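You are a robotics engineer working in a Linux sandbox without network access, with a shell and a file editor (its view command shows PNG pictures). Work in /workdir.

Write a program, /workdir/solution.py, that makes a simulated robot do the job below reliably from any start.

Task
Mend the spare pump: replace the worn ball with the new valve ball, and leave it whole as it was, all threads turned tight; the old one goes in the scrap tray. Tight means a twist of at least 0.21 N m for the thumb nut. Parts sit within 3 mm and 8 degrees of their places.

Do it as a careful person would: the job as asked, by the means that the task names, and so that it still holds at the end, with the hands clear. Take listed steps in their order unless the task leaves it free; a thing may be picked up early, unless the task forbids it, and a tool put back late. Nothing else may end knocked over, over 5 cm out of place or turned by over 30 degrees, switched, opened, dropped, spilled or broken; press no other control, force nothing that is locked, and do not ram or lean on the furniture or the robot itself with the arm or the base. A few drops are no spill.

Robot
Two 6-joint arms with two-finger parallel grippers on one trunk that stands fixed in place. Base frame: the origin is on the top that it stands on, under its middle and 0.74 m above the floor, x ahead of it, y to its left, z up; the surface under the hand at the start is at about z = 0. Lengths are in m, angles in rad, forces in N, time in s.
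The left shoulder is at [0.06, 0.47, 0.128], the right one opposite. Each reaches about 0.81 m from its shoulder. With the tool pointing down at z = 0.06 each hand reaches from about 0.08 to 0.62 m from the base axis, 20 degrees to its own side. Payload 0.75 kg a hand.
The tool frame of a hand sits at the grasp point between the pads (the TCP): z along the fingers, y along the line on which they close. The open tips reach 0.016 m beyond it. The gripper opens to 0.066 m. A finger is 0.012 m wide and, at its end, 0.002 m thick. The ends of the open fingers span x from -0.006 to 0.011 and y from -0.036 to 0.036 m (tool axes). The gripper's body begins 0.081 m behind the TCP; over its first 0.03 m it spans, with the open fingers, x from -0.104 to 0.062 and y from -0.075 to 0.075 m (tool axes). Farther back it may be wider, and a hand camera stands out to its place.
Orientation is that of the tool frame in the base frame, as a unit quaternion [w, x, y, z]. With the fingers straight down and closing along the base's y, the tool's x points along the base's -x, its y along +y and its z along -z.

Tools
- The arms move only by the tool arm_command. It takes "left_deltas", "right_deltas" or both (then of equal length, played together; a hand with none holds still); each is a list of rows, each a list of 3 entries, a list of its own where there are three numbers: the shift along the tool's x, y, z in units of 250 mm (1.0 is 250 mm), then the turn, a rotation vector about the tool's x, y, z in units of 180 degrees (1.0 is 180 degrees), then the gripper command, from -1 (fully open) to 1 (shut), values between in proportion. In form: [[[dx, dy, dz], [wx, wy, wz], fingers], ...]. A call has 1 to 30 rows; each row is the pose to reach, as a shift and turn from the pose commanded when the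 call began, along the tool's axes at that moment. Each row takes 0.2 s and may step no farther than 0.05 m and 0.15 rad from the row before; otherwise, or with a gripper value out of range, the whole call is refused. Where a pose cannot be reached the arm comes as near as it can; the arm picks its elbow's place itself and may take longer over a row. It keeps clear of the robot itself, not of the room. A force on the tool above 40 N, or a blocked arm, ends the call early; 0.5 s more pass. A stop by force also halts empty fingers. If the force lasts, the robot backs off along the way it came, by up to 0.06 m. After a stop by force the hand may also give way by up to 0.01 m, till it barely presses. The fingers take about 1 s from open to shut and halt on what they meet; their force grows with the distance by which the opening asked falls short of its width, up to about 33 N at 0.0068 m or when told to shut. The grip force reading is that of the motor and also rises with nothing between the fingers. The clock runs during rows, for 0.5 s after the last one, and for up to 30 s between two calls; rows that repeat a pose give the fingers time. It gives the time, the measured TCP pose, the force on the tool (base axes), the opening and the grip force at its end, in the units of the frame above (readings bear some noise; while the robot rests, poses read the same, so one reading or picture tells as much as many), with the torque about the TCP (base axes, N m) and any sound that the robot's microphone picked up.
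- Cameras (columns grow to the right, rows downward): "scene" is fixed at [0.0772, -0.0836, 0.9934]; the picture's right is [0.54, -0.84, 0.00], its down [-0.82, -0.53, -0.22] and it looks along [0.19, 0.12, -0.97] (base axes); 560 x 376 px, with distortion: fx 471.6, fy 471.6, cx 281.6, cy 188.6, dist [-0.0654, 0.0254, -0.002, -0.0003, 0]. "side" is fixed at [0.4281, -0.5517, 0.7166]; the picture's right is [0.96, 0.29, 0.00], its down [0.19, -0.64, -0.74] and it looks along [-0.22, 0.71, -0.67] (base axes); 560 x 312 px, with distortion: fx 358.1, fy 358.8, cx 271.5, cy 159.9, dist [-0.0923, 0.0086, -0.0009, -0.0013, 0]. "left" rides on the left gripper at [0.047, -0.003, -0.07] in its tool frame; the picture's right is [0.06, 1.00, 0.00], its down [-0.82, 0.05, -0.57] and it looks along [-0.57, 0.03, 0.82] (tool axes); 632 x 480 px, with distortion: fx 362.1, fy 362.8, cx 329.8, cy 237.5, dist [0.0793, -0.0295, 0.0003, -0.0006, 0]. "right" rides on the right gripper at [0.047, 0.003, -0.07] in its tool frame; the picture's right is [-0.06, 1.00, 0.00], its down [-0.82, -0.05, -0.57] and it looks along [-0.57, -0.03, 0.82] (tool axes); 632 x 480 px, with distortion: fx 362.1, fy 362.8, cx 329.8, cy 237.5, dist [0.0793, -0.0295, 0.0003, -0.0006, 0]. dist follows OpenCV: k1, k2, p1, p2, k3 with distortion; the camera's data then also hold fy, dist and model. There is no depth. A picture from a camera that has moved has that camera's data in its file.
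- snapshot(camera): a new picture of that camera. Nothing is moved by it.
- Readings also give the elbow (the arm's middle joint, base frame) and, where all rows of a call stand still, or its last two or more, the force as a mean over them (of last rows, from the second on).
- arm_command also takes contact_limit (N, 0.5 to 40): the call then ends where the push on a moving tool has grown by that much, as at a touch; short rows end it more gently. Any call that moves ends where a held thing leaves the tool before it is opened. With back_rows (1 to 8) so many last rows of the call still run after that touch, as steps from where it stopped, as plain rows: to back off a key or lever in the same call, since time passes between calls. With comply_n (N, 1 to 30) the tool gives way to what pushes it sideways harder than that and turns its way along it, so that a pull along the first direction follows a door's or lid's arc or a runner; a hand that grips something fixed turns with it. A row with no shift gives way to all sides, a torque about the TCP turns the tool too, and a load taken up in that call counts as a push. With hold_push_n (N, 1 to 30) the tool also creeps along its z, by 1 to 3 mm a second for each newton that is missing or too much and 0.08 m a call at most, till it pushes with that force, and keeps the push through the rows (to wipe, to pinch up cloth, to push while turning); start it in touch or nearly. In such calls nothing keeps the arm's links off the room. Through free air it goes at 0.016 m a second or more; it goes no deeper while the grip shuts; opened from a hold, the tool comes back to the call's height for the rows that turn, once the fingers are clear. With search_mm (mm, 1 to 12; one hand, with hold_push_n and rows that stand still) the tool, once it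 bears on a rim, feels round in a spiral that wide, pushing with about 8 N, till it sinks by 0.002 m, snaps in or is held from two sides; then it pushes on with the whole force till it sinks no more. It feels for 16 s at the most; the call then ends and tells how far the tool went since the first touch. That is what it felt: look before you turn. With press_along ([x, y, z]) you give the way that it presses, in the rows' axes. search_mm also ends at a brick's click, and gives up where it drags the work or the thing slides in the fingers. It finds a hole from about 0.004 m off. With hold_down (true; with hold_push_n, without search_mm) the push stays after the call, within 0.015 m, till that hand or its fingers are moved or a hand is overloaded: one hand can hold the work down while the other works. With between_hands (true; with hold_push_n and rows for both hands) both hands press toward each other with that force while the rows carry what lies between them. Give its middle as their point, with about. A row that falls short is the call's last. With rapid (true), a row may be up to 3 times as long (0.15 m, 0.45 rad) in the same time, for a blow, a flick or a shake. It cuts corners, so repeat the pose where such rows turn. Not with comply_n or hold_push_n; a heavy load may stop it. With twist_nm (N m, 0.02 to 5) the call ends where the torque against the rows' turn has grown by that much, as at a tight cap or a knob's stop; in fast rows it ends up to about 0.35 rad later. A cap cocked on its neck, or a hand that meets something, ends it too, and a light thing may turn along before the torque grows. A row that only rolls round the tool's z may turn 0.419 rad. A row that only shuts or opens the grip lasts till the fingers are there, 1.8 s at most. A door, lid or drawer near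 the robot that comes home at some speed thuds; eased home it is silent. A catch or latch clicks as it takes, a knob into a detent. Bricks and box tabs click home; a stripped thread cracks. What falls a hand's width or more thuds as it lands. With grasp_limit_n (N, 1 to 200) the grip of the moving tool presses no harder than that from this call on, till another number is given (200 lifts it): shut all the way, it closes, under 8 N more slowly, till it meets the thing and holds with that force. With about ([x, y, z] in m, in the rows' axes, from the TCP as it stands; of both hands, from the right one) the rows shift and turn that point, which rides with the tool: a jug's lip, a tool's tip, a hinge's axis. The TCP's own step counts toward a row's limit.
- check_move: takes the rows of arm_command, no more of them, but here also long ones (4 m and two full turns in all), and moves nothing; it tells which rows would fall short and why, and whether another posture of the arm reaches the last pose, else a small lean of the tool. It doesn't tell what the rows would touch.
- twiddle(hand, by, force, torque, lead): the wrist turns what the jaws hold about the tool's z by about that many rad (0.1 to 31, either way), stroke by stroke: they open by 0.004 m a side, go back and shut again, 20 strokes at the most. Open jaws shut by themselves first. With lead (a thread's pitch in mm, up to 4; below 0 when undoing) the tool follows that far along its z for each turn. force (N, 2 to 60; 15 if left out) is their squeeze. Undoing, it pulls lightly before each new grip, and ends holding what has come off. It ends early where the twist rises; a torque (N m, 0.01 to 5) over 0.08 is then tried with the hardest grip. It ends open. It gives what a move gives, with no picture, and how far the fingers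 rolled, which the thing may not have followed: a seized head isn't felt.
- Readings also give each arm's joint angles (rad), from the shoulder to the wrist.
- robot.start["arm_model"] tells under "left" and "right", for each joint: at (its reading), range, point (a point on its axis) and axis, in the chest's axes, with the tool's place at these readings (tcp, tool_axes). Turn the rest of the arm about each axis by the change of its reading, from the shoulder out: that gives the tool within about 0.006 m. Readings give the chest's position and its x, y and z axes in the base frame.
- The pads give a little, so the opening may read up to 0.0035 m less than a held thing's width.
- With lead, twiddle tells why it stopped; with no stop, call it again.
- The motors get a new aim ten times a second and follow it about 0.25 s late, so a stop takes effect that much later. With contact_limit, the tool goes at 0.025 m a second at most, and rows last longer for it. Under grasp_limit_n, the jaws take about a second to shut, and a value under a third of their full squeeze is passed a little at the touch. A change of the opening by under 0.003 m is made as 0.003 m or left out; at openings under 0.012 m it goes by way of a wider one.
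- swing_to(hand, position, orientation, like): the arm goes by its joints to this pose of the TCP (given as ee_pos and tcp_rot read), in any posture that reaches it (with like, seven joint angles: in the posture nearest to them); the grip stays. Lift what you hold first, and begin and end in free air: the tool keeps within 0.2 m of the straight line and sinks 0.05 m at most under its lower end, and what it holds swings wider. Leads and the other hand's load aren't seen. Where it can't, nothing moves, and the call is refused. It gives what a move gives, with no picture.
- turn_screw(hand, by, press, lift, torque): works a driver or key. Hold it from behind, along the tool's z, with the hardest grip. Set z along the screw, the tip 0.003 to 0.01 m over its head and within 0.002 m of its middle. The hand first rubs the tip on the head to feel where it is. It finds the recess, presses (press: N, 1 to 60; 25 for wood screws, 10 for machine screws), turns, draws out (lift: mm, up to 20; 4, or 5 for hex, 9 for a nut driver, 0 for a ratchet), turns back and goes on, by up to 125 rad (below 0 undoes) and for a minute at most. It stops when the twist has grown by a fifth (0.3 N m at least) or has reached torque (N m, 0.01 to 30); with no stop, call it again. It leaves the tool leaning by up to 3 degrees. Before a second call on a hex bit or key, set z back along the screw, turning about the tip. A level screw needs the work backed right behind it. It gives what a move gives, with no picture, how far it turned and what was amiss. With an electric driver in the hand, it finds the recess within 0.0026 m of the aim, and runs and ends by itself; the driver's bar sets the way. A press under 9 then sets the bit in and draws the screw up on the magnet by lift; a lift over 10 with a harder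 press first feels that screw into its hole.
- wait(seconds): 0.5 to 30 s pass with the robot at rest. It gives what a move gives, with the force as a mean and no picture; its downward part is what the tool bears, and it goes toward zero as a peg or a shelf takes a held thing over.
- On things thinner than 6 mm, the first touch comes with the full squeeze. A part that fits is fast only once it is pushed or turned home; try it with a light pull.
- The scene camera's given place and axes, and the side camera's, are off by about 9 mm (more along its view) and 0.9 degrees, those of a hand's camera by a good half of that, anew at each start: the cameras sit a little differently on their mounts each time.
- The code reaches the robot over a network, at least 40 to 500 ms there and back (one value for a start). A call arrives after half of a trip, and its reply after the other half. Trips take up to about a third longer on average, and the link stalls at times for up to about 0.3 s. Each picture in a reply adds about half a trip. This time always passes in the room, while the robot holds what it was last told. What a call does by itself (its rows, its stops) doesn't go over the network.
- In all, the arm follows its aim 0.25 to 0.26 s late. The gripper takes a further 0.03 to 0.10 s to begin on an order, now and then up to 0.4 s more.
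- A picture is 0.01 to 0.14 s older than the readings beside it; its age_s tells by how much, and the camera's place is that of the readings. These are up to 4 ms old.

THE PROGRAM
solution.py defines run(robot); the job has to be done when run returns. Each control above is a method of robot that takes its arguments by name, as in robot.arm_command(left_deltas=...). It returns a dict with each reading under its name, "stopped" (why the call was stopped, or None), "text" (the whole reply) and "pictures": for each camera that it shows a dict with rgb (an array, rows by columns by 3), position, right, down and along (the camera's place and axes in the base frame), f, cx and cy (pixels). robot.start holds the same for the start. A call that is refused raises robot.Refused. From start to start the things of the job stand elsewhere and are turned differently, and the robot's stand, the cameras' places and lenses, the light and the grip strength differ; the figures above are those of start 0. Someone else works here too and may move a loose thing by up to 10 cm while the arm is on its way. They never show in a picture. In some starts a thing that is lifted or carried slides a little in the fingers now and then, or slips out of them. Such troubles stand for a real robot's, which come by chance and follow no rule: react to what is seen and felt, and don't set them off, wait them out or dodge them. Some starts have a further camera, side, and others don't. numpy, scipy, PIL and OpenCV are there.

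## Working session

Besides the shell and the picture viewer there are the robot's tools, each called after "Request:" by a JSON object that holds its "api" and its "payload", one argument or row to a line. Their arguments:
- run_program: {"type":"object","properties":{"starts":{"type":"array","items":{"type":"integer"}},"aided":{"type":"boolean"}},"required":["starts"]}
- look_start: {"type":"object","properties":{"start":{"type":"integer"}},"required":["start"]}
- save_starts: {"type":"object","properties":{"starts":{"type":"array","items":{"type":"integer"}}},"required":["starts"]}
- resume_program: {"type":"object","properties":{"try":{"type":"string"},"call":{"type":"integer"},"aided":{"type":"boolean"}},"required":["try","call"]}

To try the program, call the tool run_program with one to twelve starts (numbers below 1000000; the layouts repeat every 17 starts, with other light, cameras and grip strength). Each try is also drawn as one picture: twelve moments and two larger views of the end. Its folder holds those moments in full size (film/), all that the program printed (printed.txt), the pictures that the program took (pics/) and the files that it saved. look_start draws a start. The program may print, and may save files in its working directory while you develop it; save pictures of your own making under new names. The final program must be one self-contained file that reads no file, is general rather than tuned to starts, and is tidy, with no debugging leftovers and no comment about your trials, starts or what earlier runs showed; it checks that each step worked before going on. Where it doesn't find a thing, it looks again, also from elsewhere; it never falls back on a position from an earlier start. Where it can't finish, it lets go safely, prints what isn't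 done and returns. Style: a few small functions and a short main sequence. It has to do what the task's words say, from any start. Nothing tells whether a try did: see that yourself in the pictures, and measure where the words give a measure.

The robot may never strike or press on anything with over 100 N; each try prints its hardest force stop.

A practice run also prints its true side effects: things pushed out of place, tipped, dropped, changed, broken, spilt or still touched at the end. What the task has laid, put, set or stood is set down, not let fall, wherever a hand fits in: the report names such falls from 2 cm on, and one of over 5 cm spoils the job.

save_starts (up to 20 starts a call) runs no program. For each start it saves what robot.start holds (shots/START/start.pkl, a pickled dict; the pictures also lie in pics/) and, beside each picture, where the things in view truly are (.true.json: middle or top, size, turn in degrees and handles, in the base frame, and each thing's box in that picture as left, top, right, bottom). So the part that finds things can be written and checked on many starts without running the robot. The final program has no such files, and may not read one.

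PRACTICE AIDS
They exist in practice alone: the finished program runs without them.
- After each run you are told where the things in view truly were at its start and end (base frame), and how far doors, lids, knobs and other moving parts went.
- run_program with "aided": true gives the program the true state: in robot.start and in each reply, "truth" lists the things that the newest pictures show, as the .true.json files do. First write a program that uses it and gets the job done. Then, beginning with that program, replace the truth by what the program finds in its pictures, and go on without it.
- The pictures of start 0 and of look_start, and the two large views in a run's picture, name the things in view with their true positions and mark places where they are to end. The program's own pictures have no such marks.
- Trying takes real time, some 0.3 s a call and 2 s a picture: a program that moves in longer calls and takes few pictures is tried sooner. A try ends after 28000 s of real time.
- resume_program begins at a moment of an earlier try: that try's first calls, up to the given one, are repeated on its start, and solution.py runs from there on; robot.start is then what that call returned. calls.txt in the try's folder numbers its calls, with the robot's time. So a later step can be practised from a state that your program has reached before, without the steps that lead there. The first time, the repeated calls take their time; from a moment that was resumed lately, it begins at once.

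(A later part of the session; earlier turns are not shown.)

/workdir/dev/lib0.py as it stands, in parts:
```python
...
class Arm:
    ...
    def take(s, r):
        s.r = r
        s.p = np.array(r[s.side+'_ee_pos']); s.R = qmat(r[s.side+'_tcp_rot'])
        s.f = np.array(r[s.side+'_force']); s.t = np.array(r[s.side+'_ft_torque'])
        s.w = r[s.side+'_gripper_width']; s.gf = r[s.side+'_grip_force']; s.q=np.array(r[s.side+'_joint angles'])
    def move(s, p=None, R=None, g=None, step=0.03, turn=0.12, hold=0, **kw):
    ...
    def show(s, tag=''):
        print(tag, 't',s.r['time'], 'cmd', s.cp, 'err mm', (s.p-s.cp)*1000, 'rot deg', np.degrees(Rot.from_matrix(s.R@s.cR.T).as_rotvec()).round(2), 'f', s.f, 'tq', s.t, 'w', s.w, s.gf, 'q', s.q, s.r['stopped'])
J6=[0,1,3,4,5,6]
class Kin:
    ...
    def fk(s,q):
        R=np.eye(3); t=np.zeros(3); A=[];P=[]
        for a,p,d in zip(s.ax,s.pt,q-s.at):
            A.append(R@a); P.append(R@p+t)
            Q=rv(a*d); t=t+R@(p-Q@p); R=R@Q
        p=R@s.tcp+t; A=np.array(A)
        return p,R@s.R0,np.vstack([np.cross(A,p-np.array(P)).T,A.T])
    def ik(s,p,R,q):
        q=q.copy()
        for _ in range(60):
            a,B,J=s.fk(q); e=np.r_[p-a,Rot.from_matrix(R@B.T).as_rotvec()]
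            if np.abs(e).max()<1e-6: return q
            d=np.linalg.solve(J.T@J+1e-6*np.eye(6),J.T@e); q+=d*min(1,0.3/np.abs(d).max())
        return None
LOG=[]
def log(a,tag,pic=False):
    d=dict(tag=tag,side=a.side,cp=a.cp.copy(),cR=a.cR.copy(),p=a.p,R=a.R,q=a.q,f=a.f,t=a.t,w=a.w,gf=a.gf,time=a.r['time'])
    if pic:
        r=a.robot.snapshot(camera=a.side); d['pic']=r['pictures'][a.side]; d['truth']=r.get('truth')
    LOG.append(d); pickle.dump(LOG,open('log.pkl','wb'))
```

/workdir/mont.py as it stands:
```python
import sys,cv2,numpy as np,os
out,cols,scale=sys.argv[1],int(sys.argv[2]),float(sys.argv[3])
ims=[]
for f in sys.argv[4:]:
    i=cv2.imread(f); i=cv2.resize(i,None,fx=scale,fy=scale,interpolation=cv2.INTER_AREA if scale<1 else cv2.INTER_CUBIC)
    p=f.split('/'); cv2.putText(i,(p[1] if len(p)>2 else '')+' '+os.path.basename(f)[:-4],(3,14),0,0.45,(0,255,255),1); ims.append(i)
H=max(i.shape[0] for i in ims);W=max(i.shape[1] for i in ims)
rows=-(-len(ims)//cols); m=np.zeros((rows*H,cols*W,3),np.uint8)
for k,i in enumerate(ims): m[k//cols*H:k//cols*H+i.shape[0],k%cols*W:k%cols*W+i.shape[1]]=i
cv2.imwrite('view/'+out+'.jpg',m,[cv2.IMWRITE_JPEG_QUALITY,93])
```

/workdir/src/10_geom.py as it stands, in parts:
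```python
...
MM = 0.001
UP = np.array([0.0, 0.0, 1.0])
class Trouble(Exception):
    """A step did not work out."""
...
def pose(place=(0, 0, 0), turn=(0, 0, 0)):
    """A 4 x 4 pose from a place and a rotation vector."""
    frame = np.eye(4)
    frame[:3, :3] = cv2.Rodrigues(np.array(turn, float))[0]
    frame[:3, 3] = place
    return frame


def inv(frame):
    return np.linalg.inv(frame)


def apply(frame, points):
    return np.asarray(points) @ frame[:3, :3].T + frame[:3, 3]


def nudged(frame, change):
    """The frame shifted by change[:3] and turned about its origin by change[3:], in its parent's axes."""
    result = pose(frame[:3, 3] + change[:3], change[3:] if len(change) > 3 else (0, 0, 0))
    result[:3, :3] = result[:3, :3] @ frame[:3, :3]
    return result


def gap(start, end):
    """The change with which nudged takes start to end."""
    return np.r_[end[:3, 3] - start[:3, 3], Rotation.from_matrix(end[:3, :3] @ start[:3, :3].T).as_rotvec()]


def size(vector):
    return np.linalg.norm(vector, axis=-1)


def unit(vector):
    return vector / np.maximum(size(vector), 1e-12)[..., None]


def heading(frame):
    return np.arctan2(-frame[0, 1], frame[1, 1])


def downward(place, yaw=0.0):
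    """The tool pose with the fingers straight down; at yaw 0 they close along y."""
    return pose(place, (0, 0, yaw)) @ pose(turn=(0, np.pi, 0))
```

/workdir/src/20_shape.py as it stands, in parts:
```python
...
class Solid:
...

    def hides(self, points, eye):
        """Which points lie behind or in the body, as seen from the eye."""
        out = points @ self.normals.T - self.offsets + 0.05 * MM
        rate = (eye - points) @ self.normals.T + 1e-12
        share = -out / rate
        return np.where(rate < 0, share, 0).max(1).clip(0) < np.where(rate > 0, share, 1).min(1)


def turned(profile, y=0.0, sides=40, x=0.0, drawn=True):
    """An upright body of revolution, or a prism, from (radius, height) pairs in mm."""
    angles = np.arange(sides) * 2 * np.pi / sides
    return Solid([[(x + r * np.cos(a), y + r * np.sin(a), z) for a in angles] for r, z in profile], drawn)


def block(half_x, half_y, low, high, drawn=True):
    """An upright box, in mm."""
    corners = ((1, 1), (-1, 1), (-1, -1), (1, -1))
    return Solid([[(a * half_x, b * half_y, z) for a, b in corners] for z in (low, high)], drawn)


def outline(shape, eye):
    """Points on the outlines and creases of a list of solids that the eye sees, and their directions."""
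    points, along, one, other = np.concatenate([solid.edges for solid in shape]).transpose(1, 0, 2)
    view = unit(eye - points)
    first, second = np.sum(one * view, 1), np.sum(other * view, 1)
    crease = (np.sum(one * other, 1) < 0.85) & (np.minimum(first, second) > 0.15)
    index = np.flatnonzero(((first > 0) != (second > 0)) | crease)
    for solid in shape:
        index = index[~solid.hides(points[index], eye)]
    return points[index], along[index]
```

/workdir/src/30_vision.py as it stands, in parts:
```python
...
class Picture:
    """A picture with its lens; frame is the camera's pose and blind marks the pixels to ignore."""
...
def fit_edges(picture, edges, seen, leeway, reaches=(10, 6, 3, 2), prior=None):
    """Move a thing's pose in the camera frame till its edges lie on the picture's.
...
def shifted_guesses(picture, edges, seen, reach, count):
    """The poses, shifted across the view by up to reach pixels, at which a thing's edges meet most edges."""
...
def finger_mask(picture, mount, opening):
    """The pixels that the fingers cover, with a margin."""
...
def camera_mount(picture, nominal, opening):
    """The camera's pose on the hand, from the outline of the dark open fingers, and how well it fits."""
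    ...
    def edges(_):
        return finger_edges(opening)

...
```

```bash
cd /workdir && cat > dev/e3.py <<'E'
def run(robot):
    L, A = Arm(robot,'left'), Arm(robot,'right'); K=Kin(robot.start,'right')
    L.move([0.25,0.35,0.3])
    A.move([0.285,-0.1,0.2]); A.move([0.285,-0.1,0.16])
    q0=K.ik(A.cp,A.cR,A.q[J6])
    def rq():
        p,R,J=K.fk(A.q[J6]); e=A.p-p
        return A.q[J6]+np.linalg.solve(J[:3].T@J[:3]+0.05*np.eye(6),J[:3].T@e),e
    for k in range(4):
        A.take(robot.wait(seconds=1)); q,e=rq(); print('wait',A.p,A.q,((q0-q)*1000).round(1),(e*1000).round(2))
    for j in (0,2,3,4):
        out=[]
        for d in (3,6,9,12,15,18,15,12,9,6,3,0,-3,-6,0):
            q=q0.copy(); q[j]+=d/1000; p,R,_=K.fk(q); A.move(p,R); out.append((rq()[0]-q0)*1000)
        print(j,'\n',np.array(out).T.round(1))
    A.show('before')
    r=A.move([0.285,-0.102,0.122]); A.show('down')
    r=A.move(A.cp+np.array([0.285,-0.102,0.122])-A.p); A.show('down'); log(A,'',True)
    r=A.move(g=1,grasp_limit_n=15); A.show('grip'); log(A,'',True)
    for k in range(4):
        r=robot.twiddle(hand='right',by=-12,force=25,lead=-1.25,torque=1.0); A.take(r); A.show('tw'); print([l for l in r['text'].split('\n') if not l.startswith(('left_','right_','chest'))]); log(A,'',True)
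        print([t for t in LOG[-1]['truth'] if 'nut' in t['name']])
        if A.gf>5: break
    A.move(hold=2); A.show('still')
E
cat dev/lib0.py dev/e3.py > solution.py
```

```text
(no output)
```

Request:
{"api": "run_program", "payload": {
  "starts": [0],
  "aided": true
}}

```text
start 0: the program ran to its end; ended at 339 s after 81 calls; force stops 0; side effects: pump nut1 is still touched; picture: runs/006_start0/film.png
truly, at the start (base frame, m): valve ball middle [0.373, 0.061, 0.011], turned 163.0 degrees; manifold middle [0.285, 0.01, 0.122], turned -90.0 degrees; thumb nut middle [0.285, 0.12, 0.11], turned -90.0 degrees; thumb nut middle [0.285, -0.1, 0.11], turned -90.0 degrees; pump scrap top [0.26, 0.187, 0.004], turned -161.0 degrees; scrap tray middle [0.26, 0.187, 0.015], turned -161.0 degrees; ball rest middle [0.365, -0.24, 0.006], turned -90.0 degrees; leaflet middle [0.586, 0.027, 0.133], turned -83.0 degrees
truly, at the end (base frame, m): valve ball middle [0.373, 0.061, 0.011], turned 163.0 degrees; manifold middle [0.286, 0.01, 0.122], turned -90.0 degrees; thumb nut middle [0.285, 0.12, 0.11], turned -90.0 degrees; thumb nut middle [0.285, -0.1, 0.118], turned -11.0 degrees; pump scrap top [0.26, 0.187, 0.004], turned -161.0 degrees; ball rest middle [0.365, -0.24, 0.006], turned -90.0 degrees; scrap tray middle [0.26, 0.187, 0.015], turned -161.0 degrees; leaflet middle [0.586, 0.027, 0.133], turned -83.0 degrees
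f [ 0.3 -1.   3.4] tq [ 0.14 -0.08 -0.02] w 0.0251 12.9 q [1.023 0.288 0.    1.56  0.    1.288 1.023] None
tw t 146.4 cmd [ 0.2855 -0.1037  0.1093] err mm [ 0.7  0.3 14.4] rot deg [  -0.89   -1.5  -151.62] f [-1.5 -5.7  1.1] tq [ 0.27 -0.02  0.1 ] w 0.0653 0.0 q [ 1.018  0.288  0.     1.536  0.     1.326 -2.625] None
['time: 146.4', 'fingers rolled: -9.948', 'strokes: 4']
[{'name': 'thumb nut', 'centre': [0.285, 0.12, 0.11], 'size': [0.028, 0.028, 0.024], 'yaw': -90.0, 'tilt': 0, 'foot_top_z': [0.098, 0.122]}, {'name': 'thumb nut', 'centre': [0.285, -0.1, 0.112], 'size': [0.028, 0.028, 0.024], 'yaw': 118.0, 'tilt': 0, 'foot_top_z': [0.1, 0.124]}]
tw t 210.2 cmd [ 0.2855 -0.1037  0.1093] err mm [-1.1  2.6 15. ] rot deg [  1.09   1.02 173.92] f [-0.8  0.2 -0.8] tq [ 0.03 -0.04 -0.02] w 0.0419 0.1 q [ 1.023  0.288  0.     1.534  0.003  1.325 -2.019] None
['time: 210.2', 'fingers rolled: -12.008', 'strokes: 5']
[{'name': 'thumb nut', 'centre': [0.285, 0.12, 0.11], 'size': [0.028, 0.028, 0.024], 'yaw': -90.0, 'tilt': 0, 'foot_top_z': [0.098, 0.122]}, {'name': 'thumb nut', 'centre': [0.285, -0.1, 0.114], 'size': [0.028, 0.028, 0.024], 'yaw': 82.0, 'tilt': 0, 'foot_top_z': [0.102, 0.126]}]
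tw t 272.7 cmd [ 0.2855 -0.1037  0.1093] err mm [-0.7  2.3 15.2] rot deg [  0.97   0.83 138.55] f [-0.3 -0.3 -0.7] tq [ 0.08 -0.07  0.02] w 0.0421 0.1 q [ 1.021  0.288  0.     1.534  0.003  1.325 -1.403] None
['time: 272.7', 'fingers rolled: -12.008', 'strokes: 5']
[{'name': 'thumb nut', 'centre': [0.285, 0.12, 0.11], 'size': [0.028, 0.028, 0.024], 'yaw': -90.0, 'tilt': 0, 'foot_top_z': [0.098, 0.122]}, {'name': 'thumb nut', 'centre': [0.285, -0.1, 0.117], 'size': [0.028, 0.028, 0.024], 'yaw': 43.0, 'tilt': 0, 'foot_top_z': [0.105, 0.129]}]
tw t 335.8 cmd [ 0.2855 -0.1037  0.1093] err mm [-0.3  1.  16.2] rot deg [  0.98   0.81 103.89] f [1.  0.6 0.5] tq [0.   0.01 0.02] w 0.0392 0.1 q [ 1.018  0.286  0.     1.534  0.005  1.33  -0.801] None
['time: 335.8', 'fingers rolled: -12.008', 'strokes: 5']
[{'name': 'thumb nut', 'centre': [0.285, 0.12, 0.11], 'size': [0.028, 0.028, 0.024], 'yaw': -90.0, 'tilt': 0, 'foot_top_z': [0.098, 0.122]}, {'name': 'thumb nut', 'centre': [0.285, -0.1, 0.118], 'size': [0.028, 0.028, 0.024], 'yaw': -11.0, 'tilt': 0, 'foot_top_z': [0.106, 0.13]}]
still t 338.4 cmd [ 0.2855 -0.1037  0.1093] err mm [-0.3  1.  16.2] rot deg [  0.98   0.81 103.89] f [0.1 0.6 0.3] tq [ 0.   -0.01  0.05] w 0.0254 12.9 q [ 1.018  0.286  0.     1.534  0.005  1.33  -0.801] None
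```

```bash
cd /workdir; head -32 runs/004_start0/printed.txt
```

```text
head: cannot open 'runs/004_start0/printed.txt' for reading: No such file or directory
```

```bash
cd /workdir && head -37 runs/006_start0/printed.txt; ls -la --time-style=full-iso runs/006_start0/pics | awk '{print $7,$9}' | grep png; python3 mont.py a 3 0.8 runs/006_start0/pics/0[1-9]*_right.png
```

```text
wait [ 0.2845 -0.1001  0.1576] [1.026 0.281 0.    1.431 0.    1.454 1.023] [-1.3 -8.5  4.3  0.8 -8.5 -3.4] [ 0.21 -0.03 -0.22]
wait [ 0.2844 -0.1002  0.1575] [1.026 0.281 0.    1.433 0.    1.452 1.023] [-1.4 -7.7  2.6  0.8 -6.7 -3.4] [ 0.15 -0.05  0.27]
wait [ 0.2843 -0.1004  0.1574] [1.026 0.279 0.    1.433 0.    1.452 1.023] [-1.3 -7.   1.7  0.8 -6.7 -3.4] [ 0.09 -0.2  -0.69]
wait [ 0.2843 -0.1004  0.1574] [1.026 0.279 0.    1.435 0.    1.452 1.023] [-1.3 -6.5  0.8  0.8 -6.1 -3.4] [ 0.34  0.21 -0.11]
0 
 [[ 1.3  1.9  4.3  7.5 10.3 15.2 14.1 11.1 10.9  8.4  5.5  1.3  1.4 -3.1 -2.1]
 [ 6.4  6.2  6.2  6.3  6.   5.5  5.5  5.6  5.   4.8  5.2  5.4  5.1  5.   4.9]
 [-0.7 -0.9 -2.3 -2.2 -2.6 -2.7 -2.8 -2.9 -2.2 -2.2 -2.8 -4.2 -4.5 -4.3 -4.3]
 [-0.8 -0.5  1.6  1.8  1.2  1.2  1.6  2.5  1.5  1.3  1.3  1.2 -0.8 -0.5 -1. ]
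 [ 6.3  6.2  6.6  6.7  6.5  6.8  6.7  6.5  4.9  4.9  6.3  6.6  6.5  6.8  6.8]
 [ 3.4  3.4  1.4  1.4  1.4  1.4  1.4 -1.6  1.4  1.4  1.4 -0.6  3.4  3.4  3.4]]
2 
 [[-1.3  1.7  2.   1.7  1.3  1.3  1.4  1.3  1.9  1.7  1.8  1.9  0.4  0.6  0.6]
 [ 4.4  4.7  4.7  4.4  4.4  3.3  3.4  3.2  2.8  3.   2.8  2.6  3.3  3.   3.1]
 [-3.   4.8  6.5 10.2 18.4 24.  23.9 23.6 16.7 10.3  9.9  6.6  1.1  0.7  0.5]
 [-0.6 -0.6 -0.5 -0.6 -0.8 -0.8 -0.8 -0.8 -0.5 -0.6  1.4  1.5  2.2  1.3  2.3]
 [ 6.5 -0.  -0.2  0.4 -2.1 -5.2 -5.3 -5.4 -2.1  0.2  0.  -0.1  1.9  1.8  1.6]
 [ 3.4  6.4  6.4  6.4  6.4  6.4  6.4  6.4  6.4  6.4  6.4  6.4  5.4  5.4  5.4]]
3 
 [[ 0.5  0.3  0.2  0.2  0.2  1.7  1.6  1.4  1.3 -0.1 -0.2 -2.9 -2.4 -2.4  0.1]
 [ 3.2  2.8  2.9  2.2  2.4  2.1  1.7  1.5  1.4  1.4  1.3  0.8  0.9  1.2  1.5]
 [ 0.7  2.7  3.3  4.2  3.1  3.   2.9  2.9  3.   3.   2.8  2.9  2.8  1.5  0.8]
 [ 2.3  4.2  4.2 11.2 11.1 15.4 16.8 16.7 16.6  8.   8.   8.5 -2.2 -2.2 -2.9]
 [ 1.7 -2.1 -2.7 -3.2 -1.6 -1.6 -0.5 -0.4 -0.3 -0.2 -0.3  0.   1.9  2.2  1.6]
 [ 5.4  5.4  5.4  5.4  5.4  5.4  5.4  5.4  5.4  5.4  5.4  3.4  1.4  1.4  1.4]]
4 
 [[ 0.1  0.2  0.8  0.7  0.8  0.5  0.4  0.6  0.6  0.5  0.3 -0.  -0.1 -0.3 -0.2]
 [ 1.4  1.3  1.3  1.1  1.   0.7  0.5  0.5 -0.2 -0.1 -0.2 -0.5 -0.7 -0.8 -0.3]
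 [ 0.6  0.4  0.4  2.6  4.6  4.7  4.7  4.8  5.3  5.1  4.7  4.3  4.7  4.6  3.5]
 [-2.9 -2.8 -2.6 -2.6 -0.6  1.3  1.2 -0.7 -0.7  1.3  1.2  1.   1.   0.9  1. ]
 [ 1.5  3.3  3.3  3.6 10.7 11.9 12.  12.1 11.8 10.6 10.3  1.1 -0.4 -0.4  0. ]
 [ 1.4  1.4  1.4  1.4  1.4  1.4  1.4  1.4  1.4  1.4  1.4  1.4  1.4  1.4  1.4]]
before t 74.8 cmd [ 0.285 -0.1    0.16 ] err mm [-0.5 -0.8 -1. ] rot deg [-0.12  0.11 -0.11] f [0.4 0.5 0. ] tq [-0.08  0.05 -0.01] w 0.0659 0.1 q [1.025 0.272 0.    1.438 0.002 1.445 1.021] None
down t 76.1 cmd [ 0.285 -0.102  0.122] err mm [-0.5  1.7 12.7] rot deg [ 1.26 -0.68  0.11] f [-0.9 -2.7 14.4] tq [0.4  0.04 0.09] w 0.0653 0.0 q [1.025 0.271 0.    1.525 0.003 1.333 1.018] None
down t 77.1 cmd [ 0.2855 -0.1037  0.1093] err mm [-0.5  3.2 22.9] rot deg [ 2.29 -1.25  0.23] f [-3.5 -7.5 22.3] tq [0.78 0.05 0.19] w 0.0646 0.1 q [1.023 0.26  0.    1.55  0.003 1.3   1.014] None
grip t 81.1 cmd [ 0.2855 -0.1037  0.1093] err mm [-0.3  2.4  7.1] rot deg [ 0.8  -0.57 -0.23] f [ 0.3 -1.   3.4] tq [ 0.14 -0.08 -0.02] w 0.0251 12.9 q [1.023 0.288 0.    1.56  0.    1.288 1.023] None
tw t 146.4 cmd [ 0.2855 -0.1037  0.1093] err mm [ 0.7  0.3 14.4] rot deg [  -0.89   -1.5  -151.62] f [-1.5 -5.7  1.1] tq [ 0.27 -0.02  0.1 ] w 0.0653 0.0 q [ 1.018  0.288  0.     1.536  0.     1.326 -2.625] None
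00:00:00.000000000 000_left.png
00:00:00.000000000 000_right.png
00:00:00.000000000 000_scene.png
00:00:00.000000000 000_side.png
00:00:00.000000000 084_right.png
00:00:00.000000000 087_right.png
00:00:00.000000000 090_right.png
00:00:00.000000000 093_right.png
00:00:00.000000000 096_right.png
00:00:00.000000000 099_right.png
```

View /workdir/view/a.jpg

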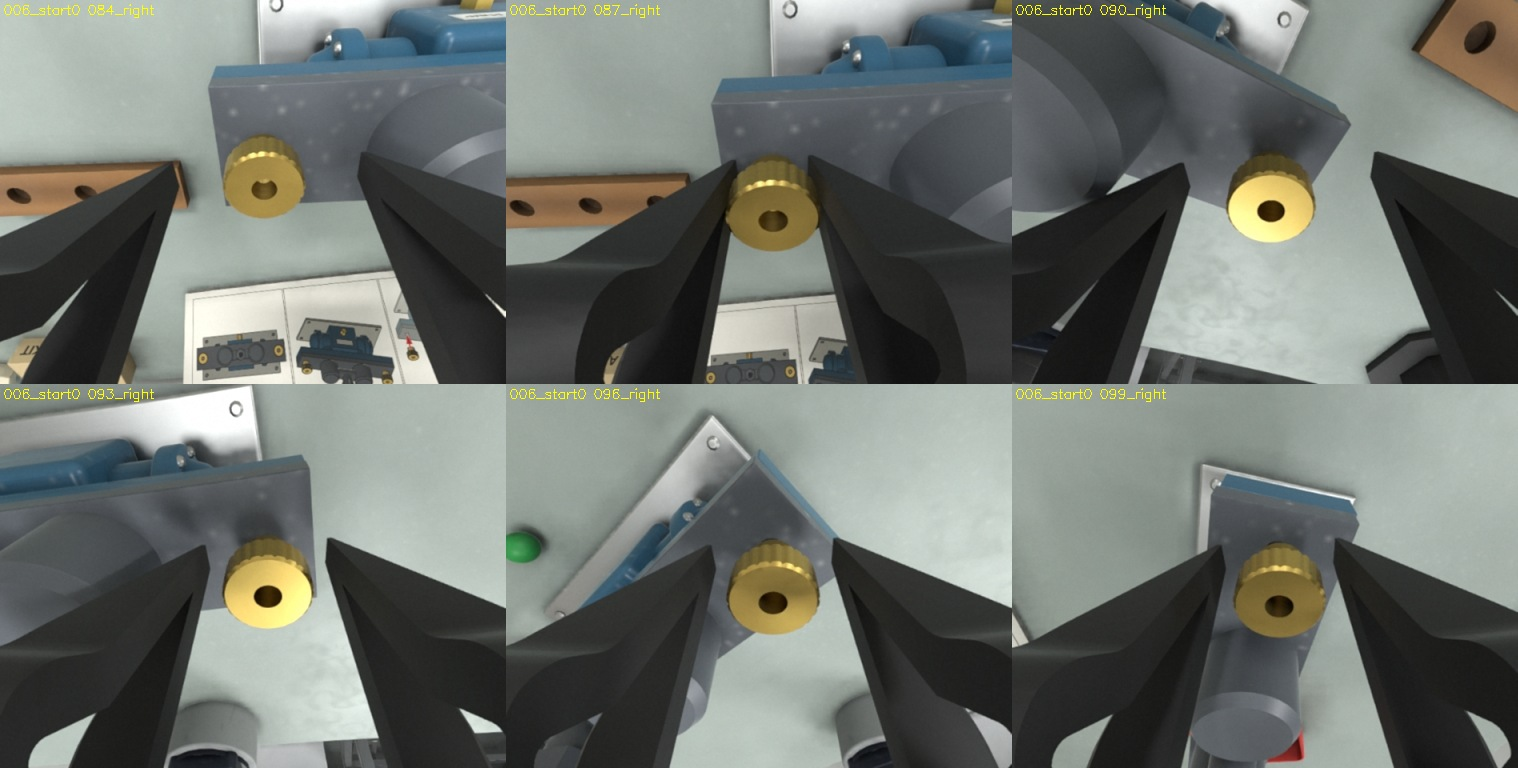

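```bash
cd /workdir && cat > src/25_parts.py <<'E'


# ---------------------------------------------------------------- the parts, each upright on its own origin

DECK, PLATE, STUD_Y, SEAT_Y, PITCH = 88 * MM, 10 * MM, 110 * MM, 45 * MM, 1.25 * MM

BODY = [block(27, 128, 72, 88), block(51.2, 110, 0, 4), block(37, 36, 8, 66, False), block(30, 88, 8, 68, False)]
MANIFOLD = [block(27, 128, 0, 10), turned([(15, 50), (15, 68)], sides=6), turned([(6.8, 68), (6.8, 68.06)]),
            block(12, 25, 18, 42, False), block(9, 9, 40, 50, False)]
MANIFOLD += [turned([(23.6, 10), (23.6, 43.3), (20, 47.3)], y) for y in (45, -45)]
NUT = [turned([(8.5, 0), (8.5, 13)]), turned([(13.85, 13), (13.85, 24)]), turned([(4.2, 24), (4.2, 24.06)], sides=20)]
E
python3 - <<'E'
s=open('src/20_shape.py').read()
s=s.replace('''    def hides(self''','''    def at(self, frame):
        """A copy of the body at another pose."""
        other = copy.copy(self)
        other.corners = apply(frame, self.corners)
        other.normals = self.normals @ frame[:3, :3].T
        other.offsets = self.offsets + other.normals @ frame[:3, 3]
        other.edges = self.edges @ frame[:3, :3].T
        other.edges[:, 0] += frame[:3, 3]
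        return other

    def distances(self, points):
        return (points @ self.normals.T - self.offsets).max(-1)

    def hides(self''').replace('''def outline(''','''def placed(shape, frame):
    return [solid.at(frame) for solid in shape]


def outline(''')
open('src/20_shape.py','w').write(s)
s=open('src/10_geom.py').read(); open('src/10_geom.py','w').write('import copy\n\n'+s)
E
cat > src/40_arm.py <<'E'


# ---------------------------------------------------------------- the arms

WIDE, WRIST, STRETCH, CRUISE = 0.066, 0.2, 0.596, 0.215


class Arm:
    """One arm. aim is the commanded pose of its tool, read what the motors tell, tool where it truly is."""

    def __init__(self, robot, side):
        self.robot, self.side, self.sign = robot, side, 1 if side == "left" else -1
        self.shoulder = np.add(robot.start["arm_model"][side]["point"][1], robot.start["chest position"])
        self.mount = (pose((0.047, -0.0029 * self.sign, -0.07), (0, 0, -0.06 * self.sign))
                      @ pose(turn=(0, -np.radians(35), 0)) @ pose(turn=(0, 0, np.pi / 2)))
        self.home = downward(self.shoulder * (1, 0.9, 0) + (0.22, 0, 0.27))
        self.error = np.zeros((2, 3))
        self.opening = WIDE
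        self.note(robot.start)
        self.aim = self.read

    def note(self, reply):
        turn = Rotation.from_quat(np.roll(reply[self.side + "_tcp_rot"], -1)).as_rotvec()
        self.read = pose(reply[self.side + "_ee_pos"], turn)
        self.force = np.array(reply[self.side + "_force"])
        self.torque = np.array(reply[self.side + "_ft_torque"])
        self.width = reply[self.side + "_gripper_width"]
        self.stopped = reply["stopped"]

    def bearing(self, place):
        return np.arctan2(place[1] - self.shoulder[1], place[0] - self.shoulder[0])

    def plane(self, frame):
        """The axes that turn with the arm; the error of the readings is kept in these."""
        return pose(turn=UP * self.bearing(frame[:3, 3]))[:3, :3]

    def error_at(self, frame):
        return (self.error @ self.plane(frame).T).ravel()

    @property
    def tool(self):
        return nudged(self.read, self.error_at(self.read))

    @tool.setter
    def tool(self, frame):
        self.error = gap(self.read, frame).reshape(2, 3) @ self.plane(frame)

    def posture(self, frame):
        """A tool pose as place, lean (2) and the wrist's roll from the middle of its range."""
        axis = np.cross(-UP, frame[:3, 2])
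        lean = unit(axis) * np.arctan2(size(axis), -frame[2, 2])
        roll = heading(pose(turn=-lean) @ frame) - self.bearing(frame[:3, 3])
        return np.r_[frame[:3, 3], lean[:2], (roll + np.pi) % (2 * np.pi) - np.pi]

    def frame(self, posture):
        return nudged(downward(posture[:3], posture[5] + self.bearing(posture)), np.r_[0, 0, 0, posture[3:5], 0])

    def stretch(self, frame):
        return size(frame[:3, 3] - WRIST * frame[:3, 2] - self.shoulder)

    def within_reach(self, frame):
        """The pose, leaned as far as it takes for the arm to reach it."""
        axis = unit(np.cross(frame[:3, 2], frame[:3, 3] - self.shoulder))
        for _ in range(150):
            if self.stretch(frame) <= STRETCH:
                return frame
            frame = nudged(frame, np.r_[0, 0, 0, 0.008 * axis])
        raise Trouble(f"the {self.side} arm does not reach {frame[:3, 3].round(2)}")

    def path(self, start, goals, step):
        """Poses from start through the goals, each no more than a row from the last."""
        frames = []
        for a, b in itertools.pairwise(map(self.posture, [start, *goals])):
            turn = size((b - a)[3:5]) + abs(b[5] + self.bearing(b) - a[5] - self.bearing(a))
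            count = int(max(size((b - a)[:3]) / step, turn / 0.13)) + 1
            frames += [self.within_reach(self.frame(p)) for p in np.linspace(a, b, count + 1)[1:]]
        return frames

    def send(self, rows, **options):
        """Play rows of (shift and turn in the tool's axes, opening)."""
        deltas = [[list(change[:3] / 0.25), list(change[3:] / np.pi), 1 - 2 * opening / WIDE]
                  for change, opening in rows]
        self.note(self.robot.arm_command(**{self.side + "_deltas": deltas}, **options))
        change, self.opening = rows[-1]
        self.aim = self.aim @ pose(change[:3], change[3:])
        lag = gap(self.read, self.aim)
        if self.stopped or size(lag[:3]) > 0.035 or size(lag[3:]) > 0.12:
            self.aim = self.read

    def play(self, frames, **options):
        """Command these poses one after the other."""
        rows = [self.aim]
        for frame in frames:
            start, change = rows[-1], gap(rows[-1], frame)
            count = int(max(size(change[:3]) / 0.048, size(change[3:]) / 0.145)) + 1
            rows += [nudged(start, change * (k + 1) / count) for k in range(count)]
        for first in range(1, len(rows), 20):
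            self.send([(gap(np.eye(4), inv(self.aim) @ row), self.opening) for row in rows[first:first + 20]],
                      **options)
            if self.stopped:
                break

    def move(self, *goals, step=0.04, **options):
        """Take the true tool through the goals; it comes to rest a few millimetres off."""
        self.play(self.path(self.aim, [nudged(goal, -self.error_at(goal)) for goal in goals], step), **options)

    def settle(self, goal, across=0.6 * MM, upright=2 * MM, tries=5):
        """Work off what the joints' friction has left between the tool and the goal."""
        for _ in range(tries):
            miss = gap(self.tool, goal)
            if size(miss[:2]) < across and abs(miss[2]) < upright:
                break
            self.play([self.within_reach(nudged(self.aim, miss[:3] * (0.8, 0.8, 0.8)))])

    def look(self):
        picture = Picture(self.robot.snapshot(camera=self.side)["pictures"][self.side])
        picture.frame = self.tool @ self.mount
        picture.blind = finger_mask(picture, self.mount, self.width)
        return picture

    def calibrate(self):
        picture = Picture(self.robot.snapshot(camera=self.side)["pictures"][self.side])
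        self.mount, share = camera_mount(picture, self.mount, self.width)
        return share
E
sed -i 's/^import copy$/import copy\nimport itertools/' src/10_geom.py
cat > dev/rec.py <<'E'


import pickle, os, time, traceback, zlib
np.set_printoptions(precision=4, suppress=True, linewidth=200)
def g6(d): return f"{(d[:3]*1000).round(1)}mm {np.degrees(d[3:]).round(2)}deg"
class Rec:
    def __init__(s, robot, replay=None, upto=0):
        s.robot=robot; s.Refused=getattr(robot,'Refused',KeyError); s.n=0; s.old=[]; s.upto=upto
        if replay:
            f=open(replay,'rb')
            while True:
                try: s.old.append(pickle.load(f))
                except EOFError: break
        s.start=s.old[0] if s.old else robot.start
        s.f=open('rec.pkl' if robot else os.devnull,'wb'); pickle.dump(s.start,s.f); s.truth=s.start.get('truth')
    def __getattr__(s,name):
        def call(**kw):
            s.n+=1
            if s.n<=s.upto:
                n0,kw0,r=s.old[s.n]
                assert n0==name,(s.n,n0,name)
            else:
                try: r=getattr(s.robot,name)(**kw)
                except s.Refused as e:
                    s.n-=1; print('REFUSED',name,e); raise
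            pickle.dump((name,kw,r),s.f); s.f.flush()
            if 'truth' in r: s.truth=r['truth']
            if name!='snapshot':
                extra=[l for l in r['text'].split('\n') if not l.startswith(('left_','right_','chest','time','left joints','right joints','truth'))]
                if extra and s.n>s.upto*bool(s.robot): print(f'  #{s.n} {r.get("time")} {name}',extra)
            return r
        return call
def say(*a):
    if not (REC.robot and REC.n<REC.upto): print(f'#{REC.n}',*a)
_run=run
def run(robot):
    global REC
    REC=Rec(robot,*REPLAY); t=time.time()
    try: _run(REC)
    except Exception: print(traceback.format_exc())
    print('wall',round(time.time()-t),'cpu',round(time.process_time()), time.strftime('%X'))
E
cat > mk.sh <<'E'
#!/bin/bash
# mk.sh main.py [rec path] [calls]
( cat src/[0-8]*.py $1; if [ -n "$2" ]; then echo "REPLAY=('/workdir/runs/$2/rec.pkl',$3)"; else echo "REPLAY=()"; fi; cat dev/rec.py ) > solution.py
python3 -m py_compile solution.py; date
E
chmod +x mk.sh
cat > dev/e4.py <<'E'

def run(robot):
    print(os.getcwd(), os.path.exists('/workdir/runs/006_start0/log.pkl'))
    arms=[Arm(robot,'left'),Arm(robot,'right')]
    c=[t for t in robot.start['truth'] if t['name']=='manifold'][0]['centre']; P=pose((c[0],c[1],0))
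    shape=BODY+placed(MANIFOLD,pose(UP*DECK))+placed(NUT,pose((0,.11,.098)))+placed(NUT,pose((0,-.11,.098)))
    for a in arms: a.move(a.home); say(a.calibrate())
    robot.snapshot(camera='scene')
    for a in arms:
        for y,z,yaw in ((0.11,0.215,0),(0.11,0.165,-a.sign*1.2)):
            a.move(downward(apply(P,(0,y*a.sign,z)),yaw))
            pic=a.look(); seen=inv(pic.frame)@P; e=lambda eye:outline(shape,eye)
            fits=[fit_edges(pic,e,g,[.02]*3+[.06]*3,(16,10,6,3,2),seen) for g in shifted_guesses(pic,e,seen,70,3)]
            s2,sh,_=max(fits,key=lambda f:f[1]); a.tool=P@inv(s2)@inv(a.mount)
            say(a.side,g6(a.error.ravel()),np.round([f[1] for f in fits],2),'lag',g6(gap(a.aim,a.read)))
        if a.sign==1: a.move(a.home)
E
./mk.sh dev/e4.py
```

```text
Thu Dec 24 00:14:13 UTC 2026
```

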